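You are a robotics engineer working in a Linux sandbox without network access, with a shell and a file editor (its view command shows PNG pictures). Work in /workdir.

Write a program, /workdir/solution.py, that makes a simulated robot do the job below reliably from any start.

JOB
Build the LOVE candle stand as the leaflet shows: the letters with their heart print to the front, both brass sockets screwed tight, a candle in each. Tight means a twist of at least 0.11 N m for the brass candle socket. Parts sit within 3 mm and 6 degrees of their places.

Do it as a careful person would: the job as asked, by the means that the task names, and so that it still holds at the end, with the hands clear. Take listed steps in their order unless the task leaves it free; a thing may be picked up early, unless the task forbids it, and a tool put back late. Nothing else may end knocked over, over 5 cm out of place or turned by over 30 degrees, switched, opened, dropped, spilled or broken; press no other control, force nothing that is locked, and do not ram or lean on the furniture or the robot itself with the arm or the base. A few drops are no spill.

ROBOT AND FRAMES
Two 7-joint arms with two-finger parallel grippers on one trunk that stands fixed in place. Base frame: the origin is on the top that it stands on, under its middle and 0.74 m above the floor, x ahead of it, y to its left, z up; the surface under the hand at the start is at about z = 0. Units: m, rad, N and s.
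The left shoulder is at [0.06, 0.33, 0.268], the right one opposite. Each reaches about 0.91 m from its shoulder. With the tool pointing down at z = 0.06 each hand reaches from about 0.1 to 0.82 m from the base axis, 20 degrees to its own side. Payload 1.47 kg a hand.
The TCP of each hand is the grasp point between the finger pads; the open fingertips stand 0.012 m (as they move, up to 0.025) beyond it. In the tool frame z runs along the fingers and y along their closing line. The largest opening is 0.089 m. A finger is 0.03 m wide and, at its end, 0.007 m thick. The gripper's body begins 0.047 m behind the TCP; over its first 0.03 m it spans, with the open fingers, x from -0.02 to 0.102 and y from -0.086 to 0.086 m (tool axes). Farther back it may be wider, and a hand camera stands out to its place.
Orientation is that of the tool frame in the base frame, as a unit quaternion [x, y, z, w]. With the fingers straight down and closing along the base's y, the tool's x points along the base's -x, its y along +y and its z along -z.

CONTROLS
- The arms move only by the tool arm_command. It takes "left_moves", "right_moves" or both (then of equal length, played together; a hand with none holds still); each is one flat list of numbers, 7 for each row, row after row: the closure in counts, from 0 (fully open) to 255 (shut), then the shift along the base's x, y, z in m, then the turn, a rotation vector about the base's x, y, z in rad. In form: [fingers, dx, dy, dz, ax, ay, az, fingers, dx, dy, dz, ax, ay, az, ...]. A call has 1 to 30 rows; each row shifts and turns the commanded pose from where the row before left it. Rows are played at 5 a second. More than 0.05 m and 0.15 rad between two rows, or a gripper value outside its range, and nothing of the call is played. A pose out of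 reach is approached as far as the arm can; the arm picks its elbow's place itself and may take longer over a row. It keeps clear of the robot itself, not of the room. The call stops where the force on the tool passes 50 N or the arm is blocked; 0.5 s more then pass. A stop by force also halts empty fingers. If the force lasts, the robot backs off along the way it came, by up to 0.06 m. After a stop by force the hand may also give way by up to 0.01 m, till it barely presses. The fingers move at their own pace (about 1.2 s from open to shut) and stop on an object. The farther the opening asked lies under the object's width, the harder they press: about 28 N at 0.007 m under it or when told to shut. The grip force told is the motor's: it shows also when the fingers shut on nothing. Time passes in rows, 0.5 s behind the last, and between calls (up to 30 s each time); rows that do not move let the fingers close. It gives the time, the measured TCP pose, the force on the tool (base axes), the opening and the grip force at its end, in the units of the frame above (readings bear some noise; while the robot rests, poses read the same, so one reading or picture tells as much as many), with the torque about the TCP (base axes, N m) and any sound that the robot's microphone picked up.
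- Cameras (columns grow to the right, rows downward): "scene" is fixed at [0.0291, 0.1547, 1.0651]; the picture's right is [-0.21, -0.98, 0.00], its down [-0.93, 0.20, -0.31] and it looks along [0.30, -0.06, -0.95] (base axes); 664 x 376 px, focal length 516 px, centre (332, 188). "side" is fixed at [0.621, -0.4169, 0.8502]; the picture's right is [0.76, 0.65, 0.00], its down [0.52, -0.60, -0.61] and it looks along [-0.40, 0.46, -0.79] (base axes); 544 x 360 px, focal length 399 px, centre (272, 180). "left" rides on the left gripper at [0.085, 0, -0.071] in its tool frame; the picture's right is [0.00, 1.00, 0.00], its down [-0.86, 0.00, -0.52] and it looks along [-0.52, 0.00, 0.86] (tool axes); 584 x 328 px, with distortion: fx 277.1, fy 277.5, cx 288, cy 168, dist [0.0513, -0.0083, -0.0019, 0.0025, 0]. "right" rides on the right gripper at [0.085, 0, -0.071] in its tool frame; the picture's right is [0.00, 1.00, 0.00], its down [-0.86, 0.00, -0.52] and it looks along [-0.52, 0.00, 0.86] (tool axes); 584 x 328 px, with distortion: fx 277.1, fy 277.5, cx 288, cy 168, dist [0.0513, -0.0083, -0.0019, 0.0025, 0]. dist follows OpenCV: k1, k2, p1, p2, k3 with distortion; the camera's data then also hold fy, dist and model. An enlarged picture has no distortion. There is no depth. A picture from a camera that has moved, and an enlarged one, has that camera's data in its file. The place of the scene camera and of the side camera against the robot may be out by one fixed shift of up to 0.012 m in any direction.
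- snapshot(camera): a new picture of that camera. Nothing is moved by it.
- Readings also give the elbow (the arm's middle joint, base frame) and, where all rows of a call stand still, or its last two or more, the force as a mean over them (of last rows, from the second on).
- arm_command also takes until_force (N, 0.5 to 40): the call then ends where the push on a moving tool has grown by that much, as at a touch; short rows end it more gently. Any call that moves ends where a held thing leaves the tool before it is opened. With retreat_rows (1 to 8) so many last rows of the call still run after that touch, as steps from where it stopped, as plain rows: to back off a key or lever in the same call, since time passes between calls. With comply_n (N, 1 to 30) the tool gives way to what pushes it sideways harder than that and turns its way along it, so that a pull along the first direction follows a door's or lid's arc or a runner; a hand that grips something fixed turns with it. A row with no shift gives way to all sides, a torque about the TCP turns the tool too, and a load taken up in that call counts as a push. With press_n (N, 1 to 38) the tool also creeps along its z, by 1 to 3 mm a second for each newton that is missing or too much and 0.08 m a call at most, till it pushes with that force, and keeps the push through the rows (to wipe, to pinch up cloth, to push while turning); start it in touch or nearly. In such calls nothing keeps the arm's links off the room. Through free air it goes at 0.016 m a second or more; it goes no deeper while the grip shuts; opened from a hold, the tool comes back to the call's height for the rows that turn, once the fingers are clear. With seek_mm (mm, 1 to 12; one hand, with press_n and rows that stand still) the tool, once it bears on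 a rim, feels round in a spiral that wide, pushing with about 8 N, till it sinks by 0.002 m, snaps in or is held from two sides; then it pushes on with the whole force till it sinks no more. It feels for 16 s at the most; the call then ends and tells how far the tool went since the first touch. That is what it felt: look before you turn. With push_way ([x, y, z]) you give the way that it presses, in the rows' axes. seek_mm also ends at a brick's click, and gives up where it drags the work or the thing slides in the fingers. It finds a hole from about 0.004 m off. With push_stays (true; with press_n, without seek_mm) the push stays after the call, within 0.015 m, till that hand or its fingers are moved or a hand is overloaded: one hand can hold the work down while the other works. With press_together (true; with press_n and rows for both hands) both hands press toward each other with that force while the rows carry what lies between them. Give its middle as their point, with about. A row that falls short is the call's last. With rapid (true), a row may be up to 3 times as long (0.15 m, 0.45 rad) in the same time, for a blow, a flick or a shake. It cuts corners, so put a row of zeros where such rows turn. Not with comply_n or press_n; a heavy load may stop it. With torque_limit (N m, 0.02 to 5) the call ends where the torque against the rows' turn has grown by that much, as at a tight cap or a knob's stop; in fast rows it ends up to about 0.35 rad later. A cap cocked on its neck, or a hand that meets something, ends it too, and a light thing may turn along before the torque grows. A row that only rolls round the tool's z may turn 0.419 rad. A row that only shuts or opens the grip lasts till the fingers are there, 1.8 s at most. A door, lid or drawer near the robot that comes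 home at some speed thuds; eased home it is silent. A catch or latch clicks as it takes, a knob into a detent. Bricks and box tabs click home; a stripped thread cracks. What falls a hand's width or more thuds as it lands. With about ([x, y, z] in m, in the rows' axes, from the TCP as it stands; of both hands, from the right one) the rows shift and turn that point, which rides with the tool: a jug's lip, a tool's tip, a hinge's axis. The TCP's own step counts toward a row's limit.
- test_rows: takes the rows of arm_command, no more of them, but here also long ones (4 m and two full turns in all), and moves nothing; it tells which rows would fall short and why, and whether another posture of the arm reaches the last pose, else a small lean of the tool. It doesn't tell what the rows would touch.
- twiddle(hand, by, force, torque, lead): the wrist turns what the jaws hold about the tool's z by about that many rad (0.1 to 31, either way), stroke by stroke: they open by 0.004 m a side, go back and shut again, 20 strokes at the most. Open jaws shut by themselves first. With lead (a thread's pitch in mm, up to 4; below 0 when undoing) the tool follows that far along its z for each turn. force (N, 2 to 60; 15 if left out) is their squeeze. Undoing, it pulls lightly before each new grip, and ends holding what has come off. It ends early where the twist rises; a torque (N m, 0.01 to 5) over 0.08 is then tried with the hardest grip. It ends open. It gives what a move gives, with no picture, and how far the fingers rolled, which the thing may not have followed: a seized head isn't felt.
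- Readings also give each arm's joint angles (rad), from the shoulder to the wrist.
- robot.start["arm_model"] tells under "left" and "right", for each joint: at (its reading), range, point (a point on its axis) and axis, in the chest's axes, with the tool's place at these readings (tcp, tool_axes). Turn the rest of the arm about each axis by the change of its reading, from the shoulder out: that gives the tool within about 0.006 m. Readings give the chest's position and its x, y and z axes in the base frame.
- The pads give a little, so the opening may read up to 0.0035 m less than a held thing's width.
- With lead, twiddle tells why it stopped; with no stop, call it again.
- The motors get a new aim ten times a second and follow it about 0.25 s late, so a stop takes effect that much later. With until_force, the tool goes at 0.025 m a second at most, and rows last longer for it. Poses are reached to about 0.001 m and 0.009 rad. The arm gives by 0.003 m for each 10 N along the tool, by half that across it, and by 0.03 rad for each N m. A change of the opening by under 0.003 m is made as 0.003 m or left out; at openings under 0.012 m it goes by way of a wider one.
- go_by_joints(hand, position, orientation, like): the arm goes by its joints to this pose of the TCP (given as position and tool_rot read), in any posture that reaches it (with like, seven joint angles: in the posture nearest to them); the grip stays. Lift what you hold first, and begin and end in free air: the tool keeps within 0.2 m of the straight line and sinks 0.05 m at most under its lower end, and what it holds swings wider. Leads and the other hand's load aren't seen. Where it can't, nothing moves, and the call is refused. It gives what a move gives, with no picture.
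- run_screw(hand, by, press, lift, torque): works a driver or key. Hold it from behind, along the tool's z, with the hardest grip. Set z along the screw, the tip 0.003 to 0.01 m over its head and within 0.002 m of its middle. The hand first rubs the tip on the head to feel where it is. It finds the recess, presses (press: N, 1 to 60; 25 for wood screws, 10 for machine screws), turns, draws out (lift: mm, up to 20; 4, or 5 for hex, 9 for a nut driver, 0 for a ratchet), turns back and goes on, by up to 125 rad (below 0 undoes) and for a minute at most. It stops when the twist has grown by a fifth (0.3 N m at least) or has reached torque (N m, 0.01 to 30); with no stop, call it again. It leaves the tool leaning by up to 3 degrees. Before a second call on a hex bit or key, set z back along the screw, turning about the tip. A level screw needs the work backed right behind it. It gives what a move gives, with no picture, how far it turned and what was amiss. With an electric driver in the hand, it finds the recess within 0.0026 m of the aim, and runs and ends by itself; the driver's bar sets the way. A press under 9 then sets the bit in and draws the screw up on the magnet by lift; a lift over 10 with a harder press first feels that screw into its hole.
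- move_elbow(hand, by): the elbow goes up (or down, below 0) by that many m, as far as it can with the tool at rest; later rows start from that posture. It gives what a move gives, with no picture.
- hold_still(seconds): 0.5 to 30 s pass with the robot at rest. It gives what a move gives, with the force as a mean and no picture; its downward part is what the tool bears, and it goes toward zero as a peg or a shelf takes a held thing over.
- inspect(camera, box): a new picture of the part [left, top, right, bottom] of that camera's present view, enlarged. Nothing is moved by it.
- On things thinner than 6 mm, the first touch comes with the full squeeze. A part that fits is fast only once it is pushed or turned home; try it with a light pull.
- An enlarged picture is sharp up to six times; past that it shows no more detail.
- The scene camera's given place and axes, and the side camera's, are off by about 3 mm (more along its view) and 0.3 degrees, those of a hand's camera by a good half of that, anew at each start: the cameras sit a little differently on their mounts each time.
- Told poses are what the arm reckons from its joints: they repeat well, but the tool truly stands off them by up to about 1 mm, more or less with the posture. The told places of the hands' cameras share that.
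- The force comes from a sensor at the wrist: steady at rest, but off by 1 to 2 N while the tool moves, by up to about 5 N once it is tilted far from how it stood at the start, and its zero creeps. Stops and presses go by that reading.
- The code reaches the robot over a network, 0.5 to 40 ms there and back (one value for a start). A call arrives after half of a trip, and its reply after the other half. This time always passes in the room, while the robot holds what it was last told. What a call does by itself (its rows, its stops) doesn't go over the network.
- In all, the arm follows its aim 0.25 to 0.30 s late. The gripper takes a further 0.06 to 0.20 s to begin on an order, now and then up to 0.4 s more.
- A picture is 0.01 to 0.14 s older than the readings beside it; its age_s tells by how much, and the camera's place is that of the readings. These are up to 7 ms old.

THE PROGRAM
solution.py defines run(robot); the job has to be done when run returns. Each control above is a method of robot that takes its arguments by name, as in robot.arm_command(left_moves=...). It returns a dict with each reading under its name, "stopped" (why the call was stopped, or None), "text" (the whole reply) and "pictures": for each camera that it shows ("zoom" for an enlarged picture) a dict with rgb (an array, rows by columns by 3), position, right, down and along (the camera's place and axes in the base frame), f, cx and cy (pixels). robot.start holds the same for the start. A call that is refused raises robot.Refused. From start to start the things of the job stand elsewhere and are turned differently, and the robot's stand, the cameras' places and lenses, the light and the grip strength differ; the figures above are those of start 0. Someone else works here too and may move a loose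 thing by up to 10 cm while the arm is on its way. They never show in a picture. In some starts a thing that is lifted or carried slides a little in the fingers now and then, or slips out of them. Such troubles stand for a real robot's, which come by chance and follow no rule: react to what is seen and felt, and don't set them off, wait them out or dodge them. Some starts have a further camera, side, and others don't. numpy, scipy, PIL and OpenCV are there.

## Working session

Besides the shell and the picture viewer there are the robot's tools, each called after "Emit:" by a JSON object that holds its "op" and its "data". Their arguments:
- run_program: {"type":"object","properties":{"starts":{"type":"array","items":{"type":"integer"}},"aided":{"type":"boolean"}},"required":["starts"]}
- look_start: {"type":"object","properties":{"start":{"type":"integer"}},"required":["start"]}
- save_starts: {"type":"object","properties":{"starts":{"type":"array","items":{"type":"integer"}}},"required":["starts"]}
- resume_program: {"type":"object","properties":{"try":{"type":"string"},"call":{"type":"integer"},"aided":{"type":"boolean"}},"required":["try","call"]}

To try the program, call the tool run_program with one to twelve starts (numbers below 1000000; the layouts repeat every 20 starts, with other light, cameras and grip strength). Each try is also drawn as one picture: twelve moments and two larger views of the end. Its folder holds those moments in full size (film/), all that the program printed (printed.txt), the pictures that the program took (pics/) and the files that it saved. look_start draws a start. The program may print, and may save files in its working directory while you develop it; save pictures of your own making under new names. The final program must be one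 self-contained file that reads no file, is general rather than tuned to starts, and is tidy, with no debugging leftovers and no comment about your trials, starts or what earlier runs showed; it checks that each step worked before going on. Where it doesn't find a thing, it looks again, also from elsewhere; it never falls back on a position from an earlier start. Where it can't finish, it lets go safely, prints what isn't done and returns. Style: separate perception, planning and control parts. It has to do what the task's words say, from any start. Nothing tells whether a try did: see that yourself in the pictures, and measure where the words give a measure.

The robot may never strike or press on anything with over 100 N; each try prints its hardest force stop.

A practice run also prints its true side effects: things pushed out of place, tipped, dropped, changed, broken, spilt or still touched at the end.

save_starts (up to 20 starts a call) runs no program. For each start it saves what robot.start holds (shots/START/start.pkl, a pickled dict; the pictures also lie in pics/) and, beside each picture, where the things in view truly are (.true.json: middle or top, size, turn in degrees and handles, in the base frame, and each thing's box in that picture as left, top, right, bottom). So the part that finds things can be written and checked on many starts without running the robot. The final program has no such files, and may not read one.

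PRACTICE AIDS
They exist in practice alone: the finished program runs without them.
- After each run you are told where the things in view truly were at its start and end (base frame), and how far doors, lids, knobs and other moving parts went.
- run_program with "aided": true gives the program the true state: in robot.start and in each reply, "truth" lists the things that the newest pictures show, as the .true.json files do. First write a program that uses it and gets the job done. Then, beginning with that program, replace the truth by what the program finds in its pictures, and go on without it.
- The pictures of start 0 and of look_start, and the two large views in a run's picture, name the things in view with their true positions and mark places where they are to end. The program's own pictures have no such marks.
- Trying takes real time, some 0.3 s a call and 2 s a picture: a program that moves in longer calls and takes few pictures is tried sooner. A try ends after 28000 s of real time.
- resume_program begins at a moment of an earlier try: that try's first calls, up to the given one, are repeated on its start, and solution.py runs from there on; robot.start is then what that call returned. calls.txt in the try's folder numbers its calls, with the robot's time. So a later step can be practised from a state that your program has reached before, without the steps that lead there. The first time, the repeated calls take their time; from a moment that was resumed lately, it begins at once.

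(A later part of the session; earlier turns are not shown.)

```bash
cd /workdir && cat src/a_geometry.py src/b_shapes.py
```

```text
"""Builds the LOVE candle stand: two brass sockets, four letters, two candles.

The file has five parts: geometry (frames and the parts' shapes), perception,
planning, control, and the job that ties them together. Poses are 4 x 4
matrices in the robot's base frame; units are m, rad and N.
"""
import collections
import dataclasses
import functools
import itertools

import cv2
import numpy as np
from scipy.optimize import least_squares
from scipy.spatial import ConvexHull, KDTree
from scipy.spatial.transform import Rotation

# =============================================================================
# Geometry: frames
# =============================================================================

MM = 0.001
UP = np.array([0.0, 0.0, 1.0])


def frame(rotation=np.eye(3), position=(0, 0, 0)):
    pose = np.eye(4)
    pose[:3, :3], pose[:3, 3] = rotation, position
    return pose


def shift(x=0.0, y=0.0, z=0.0):
    return frame(position=(x, y, z))


def turn(x=0.0, y=0.0, z=0.0):
    return frame(Rotation.from_rotvec([x, y, z]).as_matrix())


def nudge(step):
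    """The pose made of a shift (first three numbers) and a rotation vector; also for rows of such steps."""
    step = np.asarray(step, float)
    pose = np.zeros(step.shape[:-1] + (4, 4))
    pose[..., :3, :3] = Rotation.from_rotvec(step[..., 3:]).as_matrix()
    pose[..., :3, 3], pose[..., 3, 3] = step[..., :3], 1
    return pose


def placed(x, y, z, yaw=0.0):
    return shift(x, y, z) @ turn(z=yaw)


def inverse(pose):
    return frame(pose[:3, :3].T, -pose[:3, :3].T @ pose[:3, 3])


def carry(pose, points):
    return np.asarray(points) @ pose[:3, :3].T + pose[:3, 3]


def rotvec(pose):
    return Rotation.from_matrix(pose[:3, :3]).as_rotvec()


def yaw_of(pose):
    return np.arctan2(pose[1, 0], pose[0, 0])


def tilt_of(pose):
    return np.arccos(np.clip(pose[2, 2], -1, 1))


def wrap(angle):
    return (angle + np.pi) % (2 * np.pi) - np.pi


def unit(vectors):
    return vectors / (np.linalg.norm(vectors, axis=-1, keepdims=True) + 1e-12)


def raised(pose, height):
    return shift(z=height) @ pose


def at_height(pose, height):
    return raised(pose, height - pose[2, 3])


def midway(a, b, share):
    """The pose at that share of the way from a to b."""
    way = inverse(a) @ b
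    return a @ nudge(share * np.r_[way[:3, 3], rotvec(way)])


def gap(a, b):
    """The level distance between two poses."""
    return np.linalg.norm(a[:2, 3] - b[:2, 3])


def pointing_down(yaw):
    """The tool's turn with the fingers down; at yaw 0 its camera is on the robot's side."""
    return turn(z=yaw) @ turn(y=np.pi)


def heading_of(tool):
    """The yaw of a tool, also of a leaning one, as pointing_down takes it."""
    x, y, z, w = Rotation.from_matrix((tool @ turn(y=np.pi))[:3, :3]).as_quat()
    return wrap(2 * np.arctan2(z, w))


# =============================================================================
# Geometry: the shapes of the parts
# =============================================================================

STAND_TOP, BOARD_TOP = 27 * MM, 15 * MM
STUD_X, STUD_HEIGHT, THREAD_LENGTH, THREAD_PITCH = 150 * MM, 7 * MM, 4.2 * MM, 1 * MM
SLOT_X, SLOT_Y = {"L": -87 * MM, "O": -29 * MM, "V": 29 * MM, "E": 87 * MM}, 8 * MM
LETTER_HEIGHT, LETTER_THICKNESS, TENON = 72 * MM, 12 * MM, 11 * MM
SOCKET_HEIGHT, SOCKET_RADIUS, SOCKET_FLOOR = 34 * MM, 14.9 * MM, 12 * MM
CANDLE_BODY, CANDLE_HEIGHT, CANDLE_RADIUS = 98.2 * MM, 119 * MM, 10.5 * MM
CANDLE_HOLE_FLOOR = 3 * MM
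FULL_OPENING = 88.7 * MM
UPRIGHT_SECTIONS = [turn(x=np.pi / 2), turn(y=np.pi / 2)]


class Solid:
    """A convex piece of a shape."""

    def __init__(self, corners):
        self.corners = np.asarray(corners, float)
        self.hull = ConvexHull(self.corners)
        self.planes = np.unique(self.hull.equations.round(6), axis=0)

    def hides(self, eye, points, margin):
        """Which of the points' lines of sight cross the piece, grown by the margin."""
        at_eye = self.planes[:, :3] @ eye + self.planes[:, 3] - margin
        rate = (points - eye) @ self.planes[:, :3].T
        crossing = -at_eye / np.where(np.abs(rate) < 1e-12, 1e-12, rate)
        enters = np.where(rate < 0, crossing, 0.0).max(axis=1)
        leaves = np.where(rate > 0, crossing, 1.0).min(axis=1)
        return enters < np.minimum(leaves, 1.0)

    def distance(self, points):
        return (points @ self.planes[:, :3].T + self.planes[:, 3]).max(axis=1)

    def skin(self, spacing):
        """Points spread over its surface."""
        points = []
        for a, b, c in self.corners[self.hull.simplices]:
            n = int(max(np.linalg.norm(b - a), np.linalg.norm(c - a), np.linalg.norm(c - b)) / spacing) + 1
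            i, j = np.triu_indices(n + 1)
            points.append(a + np.outer(i, b - a) / n + np.outer(n - j, c - a) / n)
        points = np.vstack(points)
        return points[np.unique(np.round(points / spacing * 1.5), axis=0, return_index=True)[1]]


class Shape:
    """A thing as the cameras see it.

    edges: sharp edges, as (points, tangents). walls: round walls about z, as (r0, z0, r1, z1).
    bends: faint edges, which show only in outline, as (points, tangents, normal, normal).
    sections: frames whose xy planes cut the shape where its colour is best read.
    """

    def __init__(self, name, colour, solids, edges=(), walls=(), bends=(), sections=(), grain=7 * MM):
        self.name, self.colour, self.sections, self.grain = name, colour, sections, grain
        self.edges, self.walls, self.bends = list(edges), walls, bends
        self.solids = [Solid(s) for s in solids]
        self.corners = np.vstack([s.corners for s in self.solids])
        self.middle = (self.corners.min(axis=0) + self.corners.max(axis=0)) / 2
        self.radius = np.linalg.norm(self.corners - self.middle, axis=1).max()

    def skin(self):
        return np.vstack([s.skin(self.grain) for s in self.solids])

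    def probes(self):
        """Points of its sections at which its colour should show, and points around at which it should not."""
        flat = np.random.default_rng(0).uniform(-2, 2, (9000, 3)) * (self.radius, self.radius, 0)
        points = np.stack([carry(section, flat) for section in self.sections], axis=1).reshape(-1, 3)
        outside = np.min([s.distance(points) for s in self.solids], axis=0) / self.radius
        return points[outside < 0][:48], points[(outside > 0.05) & (outside < 0.15)][:48]

    def hides(self, eye, points, margin):
        return np.any([s.hides(eye, points, margin) for s in self.solids], axis=0)

    def contour(self, eye):
        """Points and tangents of the edges that show from eye, all in the shape's own frame."""
        pieces = self.edges + [(p, t) for p, t, m, n in self.bends if (m @ (eye - p[0])) * (n @ (eye - p[0])) < 0]
        bearing, reach = np.arctan2(eye[1], eye[0]), np.hypot(eye[0], eye[1])
        for r0, z0, r1, z1 in self.walls:
            radius_at_eye = r0 + (r1 - r0) * (eye[2] - z0) / (z1 - z0)
            if abs(radius_at_eye) < 0.95 * reach:
                for a in bearing + np.array([-1, 1]) * np.arccos(radius_at_eye / reach):
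                    c, s = np.cos(a), np.sin(a)
                    pieces.append(line((r0 * c, r0 * s, z0), (r1 * c, r1 * s, z1)))
        points, tangents = (np.vstack(p) for p in zip(*pieces))
        shown = ~self.hides(eye, points, -0.1 * MM)
        return points[shown], tangents[shown]


def line(a, b, spacing=1.5 * MM):
    a, b = np.asarray(a, float), np.asarray(b, float)
    count = max(1, int(np.linalg.norm(b - a) / spacing))
    steps = (np.arange(count) + 1) / (count + 1)
    return a + steps[:, None] * (b - a), np.tile(unit(b - a), (count, 1))


def loop(corners, spacing=1.5 * MM):
    return [line(a, b, spacing) for a, b in zip(corners, np.roll(corners, -1, axis=0))]


def circle(radius, z, count=48):
    a = np.arange(count) * 2 * np.pi / count
    return np.c_[radius * np.cos(a), radius * np.sin(a), np.full(count, z)], np.c_[-np.sin(a), np.cos(a), 0 * a]


def rectangle(x, y, length, width):
    return np.array([(x + i * length / 2, y + j * width / 2, 0) for i, j in ((-1, -1), (1, -1), (1, 1), (-1, 1))])


def block(xs, ys, zs):
    return np.array(list(itertools.product(xs, ys, zs)))


def drum(*rings):
    return np.vstack([circle(radius, z, 24)[0] for radius, z in rings])


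def make_stand():
    """Origin: the middle of its top. x runs the way the word reads; the slots lie toward the back, +y."""
    a, b, c, d = rectangle(0, 0, 0.34, 0.08)
    edges = [line(a, b, 5 * MM), line(b, c), line(c, d, 5 * MM), line(d, a)]
    for x in SLOT_X.values():
        edges += loop(rectangle(x, SLOT_Y, 20.55 * MM, 12.55 * MM))
    return Shape("stand", "white", [block((-0.17, 0.17), (-0.04, 0.04), (-STAND_TOP, 0))], edges,
                 sections=[shift(z=-1 * MM)])


def make_board(name, side):
    """Origin: the middle of its top."""
    half = (-side / 2, side / 2)
    return Shape(name, "wood", [block(half, half, (-BOARD_TOP, 0))], loop(rectangle(0, 0, side, side), 6 * MM),
                 sections=[shift(z=-1 * MM)])


def make_leaflet():
    """Origin: the middle of the sheet's lower edge. It leans back toward +y."""
    sheet = np.array([(-0.21, 0, 0), (0.21, 0, 0), (0.21, 0.155, 0.265), (-0.21, 0.155, 0.265)])
    prop = [(-0.21, 0.193, 0), (0.21, 0.193, 0)]
    return Shape("leaflet", "paper", [np.vstack([sheet, prop])], loop(sheet, 10 * MM),
                 sections=[shift(y=1 * MM) @ turn(x=np.arctan2(0.265, 0.155))], grain=15 * MM)


def make_letter(name, outline, pieces, hole=()):
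    """Origin: the middle of the tenon's root. x runs as read, the print faces -y. Sizes in mm."""
    def face(corners, side):
        return np.array([(x * MM, side * LETTER_THICKNESS / 2, z * MM) for x, z in corners])

    tenon = [(-10, 0), (-10, -TENON / MM), (10, -TENON / MM), (10, 0)]
    outline = list(outline) + tenon
    edges = [e for side in (-1, 1) for ring in (outline, hole) if len(ring) for e in loop(face(ring, side))]
    front, back, bends = face(outline, -1), face(outline, 1), []
    normals = unit(np.cross((0, 1, 0), np.roll(front, -1, axis=0) - front))
    for a, b, m, n in zip(front, back, normals, np.roll(normals, 1, axis=0)):
        if m @ n < 0.7:
            edges.append(line(a, b))
        else:
            bends.append((*line(a, b), m, n))
    solids = [np.vstack([face(p, -1), face(p, 1)]) for p in list(pieces) + [tenon]]
    return Shape(name, "red", solids, edges, bends=bends, sections=UPRIGHT_SECTIONS[:1])


def make_letters():
    """Each outline runs from the tenon's right round to its left."""
    def bar(x0, x1, z0, z1):
        return [(x0, z0), (x1, z0), (x1, z1), (x0, z1)]

    ring = [(x + 16 * np.cos(a), z + 16 * np.sin(a))
            for k, (x, z) in enumerate([(10, 16), (10, 56), (-10, 56), (-10, 16)])
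            for a in (k - 1 + np.linspace(0, 1, 7)) * np.pi / 2]
    half_heart = [(7, 30), (13, 36.5), (15.8, 42), (15.8, 47), (13, 51), (8, 52.5), (3, 51)]
    heart = [(0, 22.5)] + half_heart + [(0, 47)] + [(-x, z) for x, z in half_heart[::-1]]
    return {
        "L": make_letter("L", [(24, 0), (24, 18), (-5, 18), (-5, 72), (-24, 72), (-24, 0)],
                         [bar(-24, 24, 0, 18), bar(-24, -5, 0, 72)]),
        "O": make_letter("O", ring[1:-1], [ring], heart),
        "V": make_letter("V", [(12, 0), (26, 72), (8, 72), (0, 23), (-8, 72), (-26, 72), (-12, 0)],
                         [[(s * 12, 0), (s * 26, 72), (s * 8, 72), (-s * 3.75, 0)] for s in (-1, 1)]),
        "E": make_letter("E", [(24, 0), (24, 16), (-6, 16), (-6, 28), (16, 28), (16, 44), (-6, 44), (-6, 56),
                               (24, 56), (24, 72), (-24, 72), (-24, 0)],
                         [bar(-24, -6, 0, 72), bar(-24, 24, 0, 16), bar(-24, 16, 28, 44), bar(-24, 24, 56, 72)]),
    }


def make_socket():
    """Origin: the middle of its foot."""
    solids = [drum((SOCKET_RADIUS, 14 * MM), (SOCKET_RADIUS, 33 * MM), (14.5 * MM, SOCKET_HEIGHT)),
              drum((12.8 * MM, 0), (11 * MM, 14 * MM))]
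    edges = [circle(14.5 * MM, SOCKET_HEIGHT), circle(11.8 * MM, SOCKET_HEIGHT), circle(12.8 * MM, 0)]
    walls = [(SOCKET_RADIUS, 15 * MM, SOCKET_RADIUS, 33 * MM)]
    return Shape("socket", "brass", solids, edges, walls, sections=UPRIGHT_SECTIONS)


def make_candle():
    """Origin: the middle of its foot."""
    flame = [(2 * MM, CANDLE_BODY), (4 * MM, 106.5 * MM), (0.6 * MM, CANDLE_HEIGHT)]
    solids = [drum((CANDLE_RADIUS, 0), (CANDLE_RADIUS, CANDLE_BODY)), drum(*flame)]
    edges = [circle(CANDLE_RADIUS, CANDLE_BODY), circle(CANDLE_RADIUS, 0)]
    walls = [(CANDLE_RADIUS, 0, CANDLE_RADIUS, CANDLE_BODY), flame[0] + flame[1], flame[1] + flame[2]]
    return Shape("candle", "ivory", solids, edges, walls, sections=UPRIGHT_SECTIONS)


def finger_reach(opening):
    """How far the fingertips stand beyond the TCP; they swing forward as they close."""
    return np.sqrt(0.055 ** 2 - (opening / 2 - 0.0089) ** 2) - 0.030


@functools.lru_cache(maxsize=None)
def make_hand(opening_mm, with_body=True):
    """The fingers with their links, and the gripper's body, wrist and camera, in the tool frame."""
    half, tip = opening_mm * MM / 2, finger_reach(opening_mm * MM)

    def finger(side, *sections):
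        return np.vstack([block((-x, x), (side * half, side * (half + y)), (tip - z,)) for x, y, z in sections])

    solids = [finger(s, (0.015, 0.008, 0), (0.015, 0.014, 0.010), (0.016, 0.016, 0.040)) for s in (-1, 1)]
    solids += [finger(s, (0.016, 0.016, 0.036), (0.018, 0.028, 0.046), (0.02, 0.044, 0.085)) for s in (-1, 1)]
    if with_body:
        solids += [block((-0.02, 0.02), (-half - 0.042, half + 0.042), (-0.077, -0.047)),
                   block((-0.04, 0.04), (-0.065, 0.065), (-0.18, -0.077)),
                   block((0.06, 0.125), (-0.025, 0.025), (-0.14, -0.058)),
                   drum((0.06, -0.18), (0.06, -0.30))]
    return Shape("hand", "black", solids)


COLUMN = Shape("column", "grey", [drum((0.055, 0), (0.055, 0.32))], grain=15 * MM)
WAITING_ARM = Shape("arm", "grey", [drum((0.11, 0.2), (0.11, 0.6)), block((0, 0.42), (-0.07, 0.07), (0.48, 0.62))],
                    grain=20 * MM)
STAND, LEAFLET, SOCKET, CANDLE, LETTERS = make_stand(), make_leaflet(), make_socket(), make_candle(), make_letters()
LETTER_BOARD, CANDLE_BOARD = make_board("letter board", 0.20), make_board("candle board", 0.18)
BOARDS = (LETTER_BOARD, CANDLE_BOARD)


def grounded(shape, attitude):
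    """The pose of a shape in this attitude, with its lowest point at height 0."""
    return raised(attitude, -carry(attitude, shape.corners)[:, 2].min())


def spread_over(shape, rest, places):
    """The resting pose with the shape's middle moved to each place, given as (x, y, ground, yaw)."""
    return nudge(np.c_[places[:, :3], np.outer(places[:, 3], UP)]) @ shift(*-carry(rest, shape.middle)[:2]) @ rest


def upright_rests(shape):
    """How a part stands upright: in its hole in a board, or on top of the ground."""
    sunk = shift(z=CANDLE_HOLE_FLOOR - BOARD_TOP if shape is CANDLE else 0.0)
    return [sunk] + [grounded(shape, np.eye(4))] * (shape is not SOCKET)


def fallen_rests(shape):
    """The other ways in which a part can come to rest: on any broad face of its hull."""
    if shape.walls:
        return [grounded(shape, turn(x=angle)) for angle in (np.pi / 2, np.pi)[:1 + (shape is SOCKET)]]
    hull, areas = ConvexHull(shape.corners), collections.Counter()
    for plane, (a, b, c) in zip(hull.equations, shape.corners[hull.simplices]):
        areas[tuple(plane[:3].round(3) + 0.0)] += np.linalg.norm(np.cross(b - a, c - a)) / 2
    downs = [normal for normal, area in areas.items() if area > 200 * MM ** 2 and normal[2] > -0.5]
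    return [grounded(shape, frame(Rotation.align_vectors([-UP], [down])[0].as_matrix())) for down in downs]


@dataclasses.dataclass(eq=False)
class Seat:
    """Where a part goes, in the stand's frame. Entry is the height at which it starts to go in."""

    name: str
    shape: Shape
    pose: np.ndarray
    entry: float


SEATS = (
    [Seat(f"socket by the {end}", SOCKET, shift(x), STUD_HEIGHT) for end, x in (("L", -STUD_X), ("E", STUD_X))]
    + [Seat(f"letter {name}", LETTERS[name], shift(SLOT_X[name], SLOT_Y), TENON) for name in "LOVE"]
    + [Seat(f"candle by the {end}", CANDLE, shift(x, 0, SOCKET_FLOOR), SOCKET_HEIGHT - SOCKET_FLOOR)
       for end, x in (("L", -STUD_X), ("E", STUD_X))]
)
"""The seats in the leaflet's order."""
```

```bash
cd /workdir && cat src/c_vision.py src/d_finder.py
```

```text
# =============================================================================
# Perception: pictures, and fitting shapes to them
# =============================================================================

class View:
    """One picture with its camera model. Blockers are (shape, pose) pairs that may hide things."""

    def __init__(self, picture, mount_error=np.eye(4), blockers=()):
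        self.rgb = np.asarray(picture["rgb"])
        axes = np.column_stack([picture[k] for k in ("right", "down", "along")])
        self.told = frame(Rotation.from_matrix(axes).as_matrix(), picture["position"])
        self.pose = self.told @ mount_error
        self.focal = np.array([picture["f"], picture.get("fy", picture["f"])])
        self.centre = np.array([picture["cx"], picture["cy"]]) - 0.5
        self.distortion = picture.get("dist")
        self.size = np.array(self.rgb.shape[1::-1])
        self.blockers = list(blockers)
        self.smooth = cv2.GaussianBlur(np.sqrt(self.rgb.astype(np.float32) * 255), (0, 0), 1.0)

    def project(self, points):
        local = (np.asarray(points) - self.pose[:3, 3]) @ self.pose[:3, :3]
        depth = np.maximum(local[..., 2], 1e-3)
        x, y = np.clip(local[..., 0] / depth, -2, 2), np.clip(local[..., 1] / depth, -2, 2)
        if self.distortion is not None:
            k1, k2, p1, p2, k3 = self.distortion
            r = x * x + y * y
            gain = 1 + r * (k1 + r * (k2 + r * k3))
            x, y = (x * gain + 2 * p1 * x * y + p2 * (r + 2 * x * x),
                    y * gain + 2 * p2 * x * y + p1 * (r + 2 * y * y))
        return np.stack([x, y], axis=-1) * self.focal + self.centre

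    def covers(self, pixels, border=2):
        return np.all((pixels >= border) & (pixels <= self.size - 1 - border), axis=-1)

    def pixels_per_metre(self, point):
        return self.focal[0] / np.linalg.norm(point - self.pose[:3, 3])

    def unblocked(self, points, blockers=(), margin=1.0 * MM):
        free = self.covers(self.project(points))
        for shape, pose in self.blockers + list(blockers):
            back = inverse(pose)
            free &= ~shape.hides(carry(back, self.pose[:3, 3]), carry(back, points), margin)
        return free


def sample(image, pixels):
    """The image's values at a two-dimensional array of pixel places."""
    return cv2.remap(image, pixels.astype(np.float32), None, cv2.INTER_LINEAR, borderMode=cv2.BORDER_REPLICATE)


def visible_edges(view, shape, pose, blockers=()):
    """The shape's edge points that the view shows, and the way that each edge runs in the picture."""
    points, tangents = shape.contour(carry(inverse(pose), view.pose[:3, 3]))
    shown = view.unblocked(carry(pose, points), blockers)
    points, ahead = points[shown], points[shown] + 1e-4 * tangents[shown]
    return points, unit(view.project(carry(pose, ahead)) - view.project(carry(pose, points)))


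class EdgeMatches:
    """A shape's visible edge points in one view, each paired with the nearest strong edge there."""

    def __init__(self, view, shape, pose, reach, blockers=()):
        self.points, along = visible_edges(view, shape, pose, blockers)
        self.view, self.scale = view, view.pixels_per_metre(carry(pose, shape.middle))
        self.normals, self.targets = along[:, ::-1] * (-1, 1), view.project(carry(pose, self.points))
        self.found = np.zeros(0, bool)
        if len(self.points):
            offsets, self.found = self._search(self.targets, along, max(2.0, reach * self.scale))
            self.targets = self.targets + offsets[:, None] * self.normals

    def _search(self, pixels, along, reach):
        steps = np.arange(-np.ceil(reach) - 1.5, np.ceil(reach) + 1.6, 0.5)
        across = pixels[:, None] + steps[None, :, None] * self.normals[:, None]
        profile = sum(sample(self.view.smooth, across + k * along[:, None]) for k in (-1.5, 0, 1.5)) / 3
        strength = np.linalg.norm(profile[:, 4:] - profile[:, :-4], axis=2)
        before, here, after = strength[:, :-2], strength[:, 1:-1], strength[:, 2:]
        steps = steps[3:-3]
        peaks = (here >= before) & (here > after) & (here > 4.0) & self.view.covers(across[:, 3:-3], 1)
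        merit = peaks * np.sqrt(np.minimum(here, 60)) * np.exp(-0.5 * (steps / reach) ** 2)
        best = (np.arange(len(pixels)), merit.argmax(axis=1))
        bend = np.minimum(before[best] - 2 * here[best] + after[best], -1e-6)
        return steps[best[1]] + 0.25 * (before[best] - after[best]) / bend, merit[best] > 0

    def misses(self, pose):
        """How far, in pixels, each point lies beside its edge with the shape at that pose."""
        return ((self.view.project(carry(pose, self.points)) - self.targets) * self.normals).sum(axis=1)

    def supported(self, pose):
        return self.found & (np.abs(self.misses(pose)) < max(0.9, 0.3 * MM * self.scale))


def solve(misses, start, spread, softness):
    """Robust least squares. Each unknown is held near zero by its spread; a spread of 0 fixes it."""
    values, free = np.array(start, float), np.flatnonzero(spread)
    spread = np.asarray(spread, float)[free]
    miss = misses(values)
    slopes = np.column_stack([(misses(values + 1e-6 * np.eye(len(values))[k]) - miss) / 1e-6 for k in free])
    step = np.zeros(len(free))
    for _ in range(8):
        weight = 1 / (1 + ((miss + slopes @ step) / softness) ** 2) / (1.0 + softness) ** 2
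        step = -np.linalg.solve(slopes.T @ (weight[:, None] * slopes) + np.diag(spread ** -2),
                                slopes.T @ (weight * miss) + values[free] / spread ** 2)
    values[free] += step
    return values


def narrowing(reach):
    """The search widths of a fit's rounds."""
    return list(np.geomspace(reach, 0.5 * MM, 6)) + [0.5 * MM]


def softness_of(matches, reach):
    return np.concatenate([np.full(m.found.sum(), max(0.5, 0.25 * reach * m.scale)) for m in matches])


class Thing:
    """A shape at a pose."""

    def __init__(self, shape, pose):
        self.shape, self.pose = shape, pose

    def __iter__(self):
        return iter((self.shape, self.pose))

    @property
    def middle(self):
        return carry(self.pose, self.shape.middle)

    @property
    def top(self):
        return carry(self.pose, self.shape.corners)[:, 2].max()


class Sighting(Thing):
    """A thing as it was seen, with the share of its visible edges that the pictures bear out."""

    def __init__(self, shape, pose, views, blockers=()):
        super().__init__(shape, pose)
        supported = np.concatenate([EdgeMatches(v, shape, pose, 0.5 * MM, blockers).supported(pose) for v in views])
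        self.support = supported.sum() / max(len(supported), 30)


def fit(views, shape, guess, spread, reach=3 * MM, blockers=(), pivot=None):
    """Moves a shape onto its edges. Spread: how far it may shift and turn along the pivot's axes."""
    pivot = guess if pivot is None else pivot
    rest = inverse(pivot) @ guess

    def pose_for(step):
        return pivot @ nudge(step) @ rest

    step = np.zeros(6)
    for width in narrowing(reach):
        matches = [EdgeMatches(v, shape, pose_for(step), width, blockers) for v in views]
        if sum(m.found.sum() for m in matches) < 8:
            break
        step = solve(lambda s: np.concatenate([m.misses(pose_for(s))[m.found] for m in matches]),
                     step, spread, softness_of(matches, width))
    return Sighting(shape, pose_for(step), views, blockers)


def calibrate(views, stand, blockers=()):
    """How a hand's camera truly sits on its mount, from views of the stand at several wrist turns."""
    def pose_for(values):
        for view in views:
            view.pose = view.told @ nudge(values[6:])
        return stand @ nudge(values[:6])

    def misses(values):
        pose = pose_for(values)
        return np.concatenate([m.misses(pose)[m.found] for m in matches])

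    values = np.zeros(12)
    spread = [0.02, 0.02, 0.05 * MM, 0.001, 0.001, 0.1] + [1.5 * MM] * 3 + [0.004] * 3
    for width in narrowing(5 * MM) + [0.5 * MM]:
        matches = [EdgeMatches(v, STAND, pose_for(values), width, blockers) for v in views]
        values = solve(misses, values, spread, softness_of(matches, width))
    return nudge(values[6:]), Sighting(STAND, pose_for(values), views, blockers)


# =============================================================================
# Perception: finding things whose place is not known
# =============================================================================

def ramp(value, zero, one):
    return np.clip((value - zero) / (one - zero), 0, 1)


def likeness(view, colour, blockers=()):
    """How much each pixel looks like that colour, from -1 to 1; 0 where a blocker is in the way."""
    red, green, blue = np.moveaxis(np.log(cv2.GaussianBlur(view.rgb.astype(np.float32), (0, 0), 1.0) + 6), 2, 0)
    warm, yellow = red - green, green - blue
    grey = (np.abs(warm) + np.abs(yellow) < 0.4) & (green > 4.0)
    if grey.mean() > 0.1:
        warm, yellow = warm - np.median(warm[grey]), yellow - np.median(yellow[grey])
    bright = green - np.median(green)
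    tests = {
        "red": [(warm - yellow, 0.0, 0.5)],
        "brass": [(yellow, 0.45, 0.85), (warm - yellow, 0.1, -0.1)],
        "wood": [(warm, 0.08, 0.17), (warm, 0.5, 0.35), (yellow, 0.15, 0.27), (yellow, 0.7, 0.5)],
        "ivory": [(warm, 0.19, 0.13), (yellow, 0.04, 0.13), (bright, -0.9, -0.5)],
        "white": [(bright, 0.15, 0.5), (yellow, 0.25, 0.12)],
        "paper": [(bright, 0.0, 0.35), (yellow, 0.25, 0.12)],
    }[colour]
    alike = (2 * np.min([ramp(*test) for test in tests], axis=0) - 1).astype(np.float32)
    for shape, pose in view.blockers + [thing for thing in blockers if thing.shape not in BOARDS + (STAND,)]:
        for solid in shape.solids:
            cv2.fillConvexPoly(alike, cv2.convexHull(view.project(carry(pose, solid.corners)).astype(np.int32)), 0)
    return alike


def edge_field(view):
    """Each pixel's edge strength, 0 to 1, as a vector at twice the angle of the edge's normal."""
    gx, gy = (cv2.Sobel(view.smooth, cv2.CV_32F, *order) / 8 for order in ((1, 0), (0, 1)))
    field = np.dstack([(gx * gx - gy * gy).sum(axis=2), (2 * gx * gy).sum(axis=2)])
    return field / ((gx * gx + gy * gy).sum(axis=2, keepdims=True) + 25)


def ground_under(places, things):
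    """The height of the table, a board or the stand under each place."""
    heights = np.zeros(len(places))
    for shape, pose in things:
        if shape in BOARDS + (STAND,):
            local = carry(inverse(pose), places[:, :3])[:, :2]
            heights[np.all(np.abs(local) < shape.corners[:, :2].max(axis=0), axis=1)] = pose[2, 3]
    return heights


def read(view, image, poses, points):
    """A picture-sized image's values at the points, for each of the poses; 0 outside the picture."""
    pixels = view.project(points @ poses[:, :3, :3].transpose(0, 2, 1) + poses[:, None, :3, 3])
    return cv2.remap(image, pixels.astype(np.float32), None, cv2.INTER_LINEAR)


class Matcher:
    """Scores many poses of one shape at once, by its colour and by its edges."""

    def __init__(self, views, shape, blockers=()):
        self.views, self.shape, self.blockers = views, shape, blockers
        self.colours = [likeness(view, shape.colour, blockers) for view in views]
        self.fields = [edge_field(view) for view in views]

    def colour(self, poses, points):
        return np.mean([read(v, alike, poses, points) for v, alike in zip(self.views, self.colours)], axis=0)

    def colour_score(self, poses):
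        core, halo = self.shape.probes
        return self.colour(poses, core).mean(axis=1) - 0.7 * self.colour(poses, halo).mean(axis=1)

    def edge_score(self, poses, blur):
        """For poses that all lie near the first."""
        scores, count = np.zeros(len(poses)), 30
        for view, field in zip(self.views, self.fields):
            points, along = visible_edges(view, self.shape, poses[0], self.blockers)
            points, (tx, ty) = points[::2], along[::2].T
            if len(points):
                sigma = max(0.7, blur * view.pixels_per_metre(carry(poses[0], self.shape.middle)))
                found = read(view, cv2.GaussianBlur(field, (0, 0), sigma), poses, points) * max(1.0, sigma / 1.6)
                scores += np.tanh(found[..., 0] * (ty * ty - tx * tx) - found[..., 1] * 2 * tx * ty).sum(axis=1)
                count += len(points)
        return scores / count

    def settle(self, pose, play, pivot):
        """Improves a pose by trying random steps of dwindling size. Play: their size along the pivot's axes."""
        tries, step = np.random.default_rng(0).normal(size=(400, 6)), np.zeros(6)
        tries[0] = 0
        for scale in (1.0, 0.7, 0.35, 0.15):
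            steps = step + scale * tries * play
            poses = pivot @ nudge(steps) @ inverse(pivot) @ pose
            best = np.argmax(self.edge_score(poses, 0.3 * scale * max(play[:3])) + 0.3 * self.colour_score(poses))
            step = steps[best]
        return poses[best]

    def likely_places(self, rest, area, step, count):
        """The few most likely (x, y, ground, yaw) of the shape at rest in an area, by its colour."""
        cells = np.array(list(itertools.product(*(np.arange(*side, step) for side in area), [0.0], [0.0])))
        cells[:, 2] = ground_under(cells, self.blockers)
        touched = [self.colour(spread_over(self.shape, rest, part), self.shape.probes[0]).max(axis=1) > 0.1
                   for part in np.array_split(cells, len(cells) // 20000 + 1)]
        cells = cells[np.concatenate(touched)][:30000]
        if not len(cells):
            return
        turns = 1 if self.shape.walls and abs(rest[2, 2]) > 0.99 else 9 if self.shape in BOARDS else 36
        layers = [cells + (0, 0, 0, yaw) for yaw in np.arange(turns) * np.pi / 18]
        places = np.vstack(layers)
        scores = np.concatenate([self.colour_score(spread_over(self.shape, rest, layer)) for layer in layers])
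        for _ in range(count):
            if scores.max() > 0.1:
                place = places[scores.argmax()]
                near = np.linalg.norm(places[:, :2] - place[:2], axis=1) < 6 * step
                scores[near & (np.abs(wrap(places[:, 3] - place[3])) < 0.6)] = 0
                yield place


def search(views, shape, rests, area, blockers=(), count=6, rocking=0.0):
    """Sightings of a shape at rest in an area, the best first. Rocking allows it some tilt, in rad."""
    matcher, sightings = Matcher(views, shape, blockers), []
    step = max(3 * MM, shape.radius / 14)
    play = [1.6 * step, 1.6 * step, rocking * shape.radius / 2, rocking, rocking, min(0.25, 0.01 / shape.radius)]
    spread = [0.01, 0.01, rocking * shape.radius, rocking, rocking, 0.1]
    for rest in rests:
        for place in matcher.likely_places(rest, area, step, count):
            pose = spread_over(shape, rest, place[None])[0]
            pivot = shift(*carry(pose, shape.middle))
            sightings.append(fit(views, shape, matcher.settle(pose, play, pivot), spread, 2.5 * MM, blockers, pivot))
    return sorted(sightings, key=lambda s: -s.support)


def track(views, thing, spread, play, blockers, pivot):
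    """Fits a thing at its known pose; if that does not convince, tries as far off as its play allows."""
    shape, pose = thing
    reach = np.clip(max(spread[:3]), 2 * MM, 4 * MM)
    seen = fit(views, shape, pose, spread, reach, blockers, pivot)
    if seen.support < 0.85:
        guess = Matcher(views, shape, blockers).settle(pose, play, pivot)
        other = fit(views, shape, guess, np.maximum(spread, np.divide(play, 3)), 2 * MM, blockers, pivot)
        seen = other if other.support > seen.support + 0.1 else seen
    return seen


def overlap(a, b):
    """Whether two things, each with a shape and a pose, take up the same room."""
    if np.linalg.norm(a.middle - b.middle) > a.shape.radius + b.shape.radius:
        return False
    inside = [np.min([s.distance(carry(inverse(q.pose) @ p.pose, p.shape.probes[0])) for s in q.shape.solids], axis=0)
              for p, q in ((a, b), (b, a))]
    return max(np.mean(depth < 0) for depth in inside) > 0.25


def identify(views, shapes, rests_of, area, known, least, rocking=0.0):
    """Finds as many of the listed shapes as it can, the clearest first and no two in one place."""
    wanted, found = list(shapes), []
    sightings = [seen for shape in dict.fromkeys(wanted)
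                 for seen in search(views, shape, rests_of(shape), area, known, rocking=rocking)]
    while sightings:
        best = max(sightings, key=lambda s: s.support)
        if best.support < least:
            break
        if not any(overlap(best, thing) for thing in known):
            found.append(best)
            wanted.remove(best.shape)
        sightings = [Sighting(s.shape, s.pose, views, list(known) + found)
                     for s in sightings if s.shape in wanted and not overlap(s, best)]
    return found


def print_faces_front(views, letter, pose, blockers=()):
    """Whether the hearts are on the side that the pose takes for the front; None if no view tells."""
    spots = np.array(list(itertools.product(np.arange(-25, 26, 2) * MM, [0], np.arange(3, 71, 2) * MM)))
    spots = spots[np.min([s.distance(spots) for s in letter.solids], axis=0) < -2.5 * MM]
    spots = spots[(letter.name != "O") | (np.hypot(spots[:, 0], spots[:, 2] - 39 * MM) > 20 * MM)]
    votes = 0.0
    for view in views:
        toward = unit(carry(inverse(pose), view.pose[:3, 3]) - letter.middle)[1]
        face = carry(pose, spots + (0, np.sign(toward) * LETTER_THICKNESS / 2, 0))
        face = face[view.unblocked(face, blockers, 2 * MM)]
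        if abs(toward) > 0.2 and len(face) > 0.4 * len(spots):
            green = np.log(sample(view.smooth, view.project(face)[None])[0, :, 1] + 1)
            printed = np.mean(green > np.percentile(green, 40) + 0.25) > 0.07
            votes += -toward if printed else toward
    return None if abs(votes) < 0.2 else votes > 0


# =============================================================================
# Perception: what is known of the table
# =============================================================================

class Scene:
    """The things seen so far. Parts on the stand are kept by their seats, and go where the stand goes."""

    def __init__(self):
        self.stand, self.fixtures, self.loose, self.filled = None, [], [], []

    def seat_pose(self, seat):
        return self.stand.pose @ seat.pose

    def things(self, without=()):
        mounted = [Thing(seat.shape, self.seat_pose(seat)) for seat in self.filled]
        everything = [self.stand] * (self.stand is not None) + self.fixtures + self.loose + mounted
        return [thing for thing in everything if not any(thing is other for other in without)]

    def boards(self):
        return [thing for thing in self.fixtures if thing.shape in BOARDS]

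    def far_corner(self):
        """How far ahead and to the left the room is known to be free: somewhat beyond the things on the table."""
        reaches = [carry(pose, shape.corners)[:, :2].max(axis=0) for shape, pose in self.fixtures]
        return np.max(reaches + [(0.60, 0.33)], axis=0) + (0.08, 0.15)

    def missing(self):
        """The shapes of the parts that are neither in their seats nor known to lie about."""
        shapes = [seat.shape for seat in SEATS if seat not in self.filled]
        for part in self.loose:
            shapes.remove(part.shape)
        return shapes

    def is_in(self, seat, part):
        """Whether the part has entered this seat."""
        offset = inverse(self.seat_pose(seat)) @ part.pose
        return (part.shape is seat.shape and gap(offset, np.eye(4)) < 3 * MM
                and offset[2, 3] < seat.entry - 1.5 * MM and tilt_of(offset) < 0.09)
```

```bash
cd /workdir && cat src/e_planning.py
```

```text
# =============================================================================
# Planning: arm postures
# =============================================================================

class Kinematics:
    """One arm's joints, from the model that the robot gives of itself."""

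    LIMIT_MARGINS = np.array([0.9, 0.3, 0.6, 0.3, 0.3, 0.3, 0.45])

    def __init__(self, model, chest):
        self.rest = np.array(model["at"])
        self.low, self.high = np.array(model["range"]).T
        self.points = carry(chest, model["point"])
        self.axes = unit(np.array(model["axis"]) @ chest[:3, :3].T)
        axes = Rotation.from_matrix(np.array(model["tool_axes"]).T).as_matrix()
        self.tool = chest @ frame(axes, model["tcp"])
        self.shoulder = self.points[0]
        self.outward = np.sign(self.shoulder[1])
        self.by_wall = self.outward > 0
        self.elbow_room = max(abs(self.shoulder[1]) + 0.04, self.outward * self.points[3, 1])

    def forward(self, joints):
        """The tool's pose, the elbow's place, and how each joint shifts and turns the tool."""
        chain, points, axes = np.eye(4), [], []
        for point, axis, angle in zip(self.points, self.axes, joints - self.rest):
            points.append(carry(chain, point))
            axes.append(chain[:3, :3] @ axis)
            spin = cv2.Rodrigues(axis * angle)[0]
            chain = chain @ frame(spin, point - spin @ point)
        tool = chain @ self.tool
        return tool, points[3], np.hstack([np.cross(axes, tool[:3, 3] - points), axes]).T

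    def strain(self, joints, tool, seed):
        """What a posture lacks: the tool off its pose, joints near their ends or in line, the elbow out of place."""
        reached, elbow, slopes = self.forward(joints)
        twist = cv2.Rodrigues(reached[:3, :3] @ tool[:3, :3].T)[0].ravel()
        near_end = 1 - np.minimum(joints - self.low, self.high - joints) / self.LIMIT_MARGINS
        agility = np.linalg.svd(slopes * np.repeat([1.0, 0.3], 3)[:, None], compute_uv=False)[-1]
        ahead, out, height = (elbow - self.shoulder) * (1, self.outward, 1)
        faults = np.r_[2 * near_end, (0.07 - agility) / 0.025, (out - 0.015) / 0.025, (-0.15 - out) / 0.05,
                       (0.08 - height) / 0.03, self.by_wall * (-0.14 - ahead) / 0.02]
        return np.r_[(reached[:3, 3] - tool[:3, 3]) / MM, 300 * twist, np.maximum(0, faults),
                     0.5 * joints[2], 0.05 * (joints - seed)]

    def posture(self, tool):
        """The least strained joint angles that hold the tool at its pose, and their cost."""
        fits = [least_squares(self.strain, np.clip(seed, self.low + 0.01, self.high - 0.01), args=(tool, seed),
                              bounds=(self.low, self.high), max_nfev=40, ftol=1e-3) for seed in self._seeds(tool)]
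        best = min(fits, key=lambda f: f.cost)
        return best.x, best.cost

    def _seeds(self, tool):
        for swing in (0.8, -0.8):
            joints = np.array([self.axes[0][2] * self.bearing(tool), -0.5, swing, 2.4, 0.0, 1.2, 0.0])
            joints[6] = wrap(self.wrist_sense * (heading_of(tool) - heading_of(self.forward(joints)[0])))
            yield joints

    def trace(self, joints, poses):
        """The postures in which the arm follows the poses: it moves its joints as little as it can."""
        path = [joints]
        for pose in poses:
            for _ in range(3):
                tool, _, slopes = self.forward(joints)
                miss = np.r_[pose[:3, 3] - tool[:3, 3], rotvec(pose @ inverse(tool))]
                wanted = joints + np.linalg.lstsq(slopes, miss, rcond=0.003)[0]
                free = (wanted > self.low) & (wanted < self.high)
                joints = np.clip(joints + np.linalg.lstsq(slopes * free, miss, rcond=0.003)[0], self.low, self.high)
            path.append(joints)

    def elbow_excess(self, path, allowance=0.0):
        """How far the elbow gets beyond its room, or beyond where it sets out, in these postures."""
        out = [self.outward * self.forward(joints)[1][1] for joints in path]
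        return max(out) - max(out[0], self.elbow_room + allowance)

    def spares_wall(self, joints, poses):
        """Whether the elbow stays off the wall, if there is one at its side, while the tool follows the poses."""
        return not self.by_wall or self.elbow_excess(self.trace(joints, poses), 0.03) < 0.01

    def excess(self, path):
        """The elbow's excess, and some more if a joint nears its end: there the arm may swing its elbow round."""
        room = np.minimum(path - self.low, self.high - path).min()
        return max(0.0, self.elbow_excess(path)) + (0.03 + 0.1 * self.by_wall) * ramp(room, 0.1, 0.02)

    @property
    def wrist_sense(self):
        """+1 if the last joint turns a tool that points down anticlockwise, else -1."""
        return -np.sign(self.axes[6] @ self.tool[:3, 2])

    def bearing(self, tool):
        return np.arctan2(*(tool[:2, 3] - self.shoulder[:2])[::-1])

    def spin_between(self, tool, joints, goal, goal_joints):
        """The yaw from one pose to the next, the way round that the wrist's range allows."""
        about = self.wrist_sense * (goal_joints[6] - joints[6]) + self.bearing(goal) - self.bearing(tool)
        return about + wrap(heading_of(goal) - heading_of(tool) - about)


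# =============================================================================
# Planning: paths that keep clear
# =============================================================================

SLIDE_ROOM = 20 * MM
Crossing = collections.namedtuple("Crossing", "excess poses")
Swing = collections.namedtuple("Swing", "leaving arriving posture")


def between(start, goal, spin=None, stride=0.04):
    """Poses along a straight move, each within a row's reach of the last; spin is its yaw."""
    spin = wrap(heading_of(goal) - heading_of(start)) if spin is None else spin
    lean = rotvec(turn(z=-spin) @ goal @ inverse(start))
    way = goal[:3, 3] - start[:3, 3]
    count = int(max(np.linalg.norm(way) / stride, (abs(spin) + np.linalg.norm(lean)) / 0.14)) + 1
    return [frame((turn(z=t * spin) @ turn(*t * lean) @ start)[:3, :3], start[:3, 3] + t * way)
            for t in np.arange(1, count + 1) / count]


def waiting_pose(scene, outward):
    """Where a hand waits: high up, on its own side of the stand."""
    y = 0.3 * outward if scene.stand is None else np.clip(scene.stand.pose[1, 3] + 0.4 * outward, -0.5, 0.5)
    return shift(0.42, y, 0.30) @ pointing_down(np.pi)


class Obstacles:
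    """The table, the walls beyond the far corner (x, y), and some things, as points to keep away from."""

    def __init__(self, things, far_corner):
        self.points = np.vstack([carry(pose, shape.skin) for shape, pose in things])
        self.far_corner = far_corner

    def clearance(self, tools, opening, load=None, floor=0.0):
        """The least room, up to 3 cm, around the hand and its load over these poses.

        A load is a thing posed in the tool frame. Whatever lies under the floor height is left out.
        """
        bodies = [Thing(make_hand(round(opening / MM)), np.eye(4))] + ([load] if load else [])
        points, least = self.points[self.points[:, 2] >= floor], 0.03
        for tool, (shape, offset) in itertools.product(tools, bodies):
            corners = carry(tool @ offset, shape.corners)
            least = min(least, (self.far_corner - corners[:, :2]).min(), least if floor else corners[:, 2].min())
            local = carry(inverse(tool @ offset), points)
            local = local[np.linalg.norm(local - shape.middle, axis=1) < shape.radius + 0.03]
            for solid in shape.solids:
                low, high = solid.corners.min(axis=0) - 0.03, solid.corners.max(axis=0) + 0.03
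                least = solid.distance(local[np.all((local > low) & (local < high), axis=1)]).min(initial=least)
        return least

    def passage(self, poses, opening, load, lowest):
        """The poses at the lowest height of the TCP at which all is clear, even if the load slides down."""
        best = (-np.inf, None)
        for height in np.arange(lowest, max(lowest, 0.34) + 0.01, 0.015):
            level = [at_height(pose, height) for pose in poses]
            room = self.clearance([raised(pose, -SLIDE_ROOM) for pose in level], opening, load)
            best = max(best, (room, level), key=lambda option: round(option[0], 3))
            if room > 0.016:
                break
        return best[1]


def crossing(kinematics, obstacles, start, joints, goal, lowest, opening, load):
    """A level way from over start to over goal, as low as can be. It bends away from the robot to spare the elbow."""
    spin, ways = kinematics.spin_between(start, joints, goal, kinematics.posture(goal)[0]), []
    for leaving, arriving in ((0.0, 0.0), (0.3, 0.0), (0.0, 0.3), (0.38, 0.0), (0.38, 0.38)):
        out, back = (shift(x=max(0.0, x - pose[0, 3])) @ pose for x, pose in ((leaving, start), (arriving, goal)))
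        poses = between(start, out, stride=0.03) + between(out, back, spin, 0.03) + between(back, goal, stride=0.03)
        poses = obstacles.passage([start] + poses, opening, load, lowest)
        path = kinematics.trace(joints, between(start, poses[0]) + poses + between(poses[-1], goal))
        ways.append(Crossing(kinematics.excess(path), poses))
        if not ways[-1].excess:
            break
    return min(ways, key=lambda way: round(way.excess, 2))


def swing(kinematics, obstacles, start, joints, goal, lowest, opening, load):
    """A way by the joints from over start to over goal, to the posture that leads down to the best one there."""
    goal_joints = kinematics.posture(goal)[0]
    for height in np.arange(lowest, max(lowest, 0.34) + 0.01, 0.03):
        leaving, arriving = at_height(start, height), at_height(goal, height)
        first = kinematics.trace(joints, between(start, leaving))[-1]
        last = kinematics.trace(goal_joints, between(goal, arriving))[-1]
        path = np.linspace(first, last, int(np.abs(last - first).max() / 0.12) + 3)
        room = obstacles.clearance([kinematics.forward(joints)[0] for joints in path], opening, load)
        if room > 0.025 and kinematics.elbow_excess(path) < 0.01:
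            return Swing(leaving, arriving, last)
    return None


def viewpoints(kinematics, mount, obstacles, point, distance, sides):
    """Tool poses that aim the hand's camera at a point from several sides, as far as they can be taken."""
    for side in sides:
        tool = pointing_down(kinematics.bearing(shift(*point)) + np.pi + side)
        camera = tool @ mount
        tool = shift(*(point - distance * camera[:3, 2] - camera[:3, 3])) @ tool
        if obstacles.clearance([tool], FULL_OPENING) > 0.025 and kinematics.posture(tool)[1] < 1.0:
            yield tool


# =============================================================================
# Planning: how to take a part, where to bring it, and how to turn it
# =============================================================================

Grasp = collections.namedtuple("Grasp", "tool width cost")
Transfer = collections.namedtuple("Transfer", "cost grasp source target")
NO_TRANSFER = Transfer(np.inf, None, None, None)
JAW_ROOM = 20 * MM
SOCKET_GRASP = Grasp(shift(z=32 * MM) @ pointing_down(0), 2 * SOCKET_RADIUS, 0.0)


def upright_grasps(shape):
    """Ways to hold an upright part: the tool's pose in the part's frame, and the width between the pads."""
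    if shape is SOCKET:
        return [SOCKET_GRASP]
    if shape is CANDLE:
        return [Grasp(shift(z=85 * MM) @ pointing_down(0), 2 * CANDLE_RADIUS, 0.0)]
    middle = -8 * MM if shape.name == "L" else 0.0
    return [Grasp(shift(middle, 0, 40 * MM + 0.01 * pitch) @ pointing_down(yaw) @ turn(y=pitch),
                  LETTER_THICKNESS, 0.4 * pitch) for pitch in (0.0, 0.25, 0.5) for yaw in (np.pi, 0.0)]


def fallen_grasps(shape, pose, leans):
    """Ways to hold a part however it lies, with the fingers leaning by these angles and clear of the ground."""
    corners, length = carry(pose, shape.corners), np.ptp(shape.corners[:, 2])
    across = [unit(np.cross(pose[:3, 2], UP))] if shape.walls and abs(pose[2, 2]) < 0.9 else pose[:3, :2].T
    axes = [sign * axis for axis in across if abs(axis[2]) < 0.5 for sign in (1, -1)]
    for (share, cost), lean, y in itertools.product(((0.2, 0.0), (-0.2, 1.0)), leans, axes):
        x, anchor = unit(np.cross(UP, y)), carry(pose, shape.middle + (0, 0, share * length))
        tool = frame(np.column_stack([x, y, np.cross(x, y)]), anchor) @ turn(y=lean) @ shift(z=-10 * MM)
        fingers = carry(tool, make_hand(round(np.ptp(corners @ y) / MM), False).corners)
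        tool = raised(tool, max(0.0, corners[:, 2].min() + 2 * MM - fingers[:, 2].min()))
        skin = carry(inverse(tool) @ pose, shape.skin)
        pinched = skin[(np.abs(skin[:, 0]) < 15 * MM) & (skin[:, 2] < finger_reach(0.03)), 1]
        if len(pinched) > 4:
            tool = tool @ shift(y=(pinched.max() + pinched.min()) / 2)
            yield Grasp(inverse(pose) @ tool, np.ptp(pinched), cost + 0.3 * abs(lean - 0.4))


def alike(shape, pose):
    """The poses that are the same to a part: an upright round one may be turned about its axis."""
    return [pose @ turn(z=yaw) for yaw in np.arange(24 if shape.walls and abs(pose[2, 2]) > 0.9 else 1) * np.pi / 12]


def hand_cost(kinematics, obstacles, tool, opening):
    """How awkward it is to come down to this pose with the jaws open; infinite if it cannot be done."""
    way = [raised(tool, height) for height in (0.0, 0.02, 0.045, 0.07, 0.11)]
    if obstacles.clearance(way, opening) < 1 * MM:
        return np.inf
    joints, cost = kinematics.posture(tool)
    if cost > 4.0:
        return np.inf
    tight = ramp(obstacles.clearance(way, opening, floor=0.04), 0.02, 0.0)
    return cost + 0.02 * joints[6] ** 2 + tight + 30 * kinematics.excess(kinematics.trace(joints, way))


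def handiest(kinematics, obstacles, poses, grasp):
    """Of the part's poses, the one at which this grasp is least awkward, after its cost."""
    costs = [hand_cost(kinematics, obstacles, pose @ grasp.tool, grasp.width + JAW_ROOM) for pose in poses]
    return min(zip(costs, poses), key=lambda option: option[0], default=(np.inf, None))


def plan_transfer(kinematics, obstacles, part, targets, grasps):
    """The best way for one arm to take a part and bring it to one of the target poses."""
    best = NO_TRANSFER
    for grasp in grasps:
        if grasp.cost >= best.cost:
            continue
        taking, source = handiest(kinematics, obstacles, alike(*part), grasp)
        if grasp.cost + taking >= best.cost:
            continue
        leaving, target = handiest(kinematics, obstacles, targets, grasp)
        cost = grasp.cost + taking + leaving
        if cost < best.cost:
            start, goal = source @ grasp.tool, raised(target @ grasp.tool, 0.015)
            way = crossing(kinematics, obstacles, start, kinematics.posture(start)[0], goal,
                           max(start[2, 3], goal[2, 3]) + 0.03, grasp.width, Thing(part.shape, inverse(grasp.tool)))
            best = min(best, Transfer(cost + 30 * way.excess, grasp, source, target), key=lambda t: t.cost)
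    return best


def free_spots(scene, kinematics, obstacles, count=5):
    """Places on the bare table within an arm's easy reach, with as much room around them as can be had."""
    ys = [thing.middle[1] for thing in scene.boards() + [scene.stand]]
    spots = np.array(list(itertools.product(np.arange(0.14, 0.52, 0.02), np.arange(min(ys), max(ys) + 0.01, 0.02))))
    room = KDTree(obstacles.points[obstacles.points[:, 2] < 0.2, :2]).query(spots)[0]
    reach = np.linalg.norm(spots - kinematics.shoulder[:2], axis=1)
    usable = (room > 0.045) & (reach > 0.24) & (kinematics.outward * (spots[:, 1] - ys[-1]) > -0.1)
    merit, chosen = np.where(usable, np.minimum(room, 0.09) - 0.05 * np.abs(spots[:, 1] - ys[-1]), -np.inf), []
    while len(chosen) < count and np.isfinite(merit.max()):
        chosen.append(spots[merit.argmax()])
        merit[np.linalg.norm(spots - chosen[-1], axis=1) < 0.08] = -np.inf
    return chosen


def on_spots(shape, attitude, spots):
    """Poses of a part in this attitude on the table at the spots, facing eight ways."""
    places = [(x, y, 0, yaw) for x, y in spots for yaw in np.arange(8) * np.pi / 4]
    return list(spread_over(shape, grounded(shape, attitude), np.reshape(places, (-1, 4))))


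def plan_righting(kinematics, obstacles, part, spots):
    """A transfer that stands a fallen part up, or else lays it down where that can be done next."""
    def awkwardness(pose):
        tools = [(pose @ grasp.tool, grasp.width + JAW_ROOM) for grasp in fallen_grasps(shape, pose, [1.0])
                 if grasp.tool[2, 2] < -0.45 and grasp.cost < 1]
        return min((hand_cost(kinematics, obstacles, *tool) for tool in tools), default=np.inf)

    shape, pose = part
    grasps = list(fallen_grasps(shape, pose, (0.0, 0.4, 0.8, 1.0, -0.5)))
    plan = plan_transfer(kinematics, obstacles, part, on_spots(shape, np.eye(4), spots),
                         [grasp for grasp in grasps if grasp.tool[2, 2] < -0.45])
    if plan.grasp is None:
        lying = on_spots(shape, pose if 1.0 < tilt_of(pose) < 2.0 else turn(x=np.pi / 2), spots)
        plan = plan_transfer(kinematics, obstacles, part, sorted(lying, key=awkwardness)[:5], grasps)
        plan = plan._replace(cost=plan.cost + 10)
    return plan


def screwing_arc(kinematics, obstacles, position):
    """The heading at which a clockwise stroke about a position starts, and how far it may turn."""
    step, opening = np.pi / 12, SOCKET_GRASP.width + JAW_ROOM
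    headings = kinematics.bearing(shift(*position)) + np.pi + np.arange(9, -10, -1) * step
    clear = [obstacles.clearance([shift(*position) @ pointing_down(h)], opening, floor=0.04) > 8 * MM for h in headings]
    for steps in range(15, 3, -1):
        starts = [k for k in range(len(headings) - steps) if all(clear[k:k + steps + 1])]
        if starts:
            return headings[starts[len(starts) // 2]], steps * step
    return None
```

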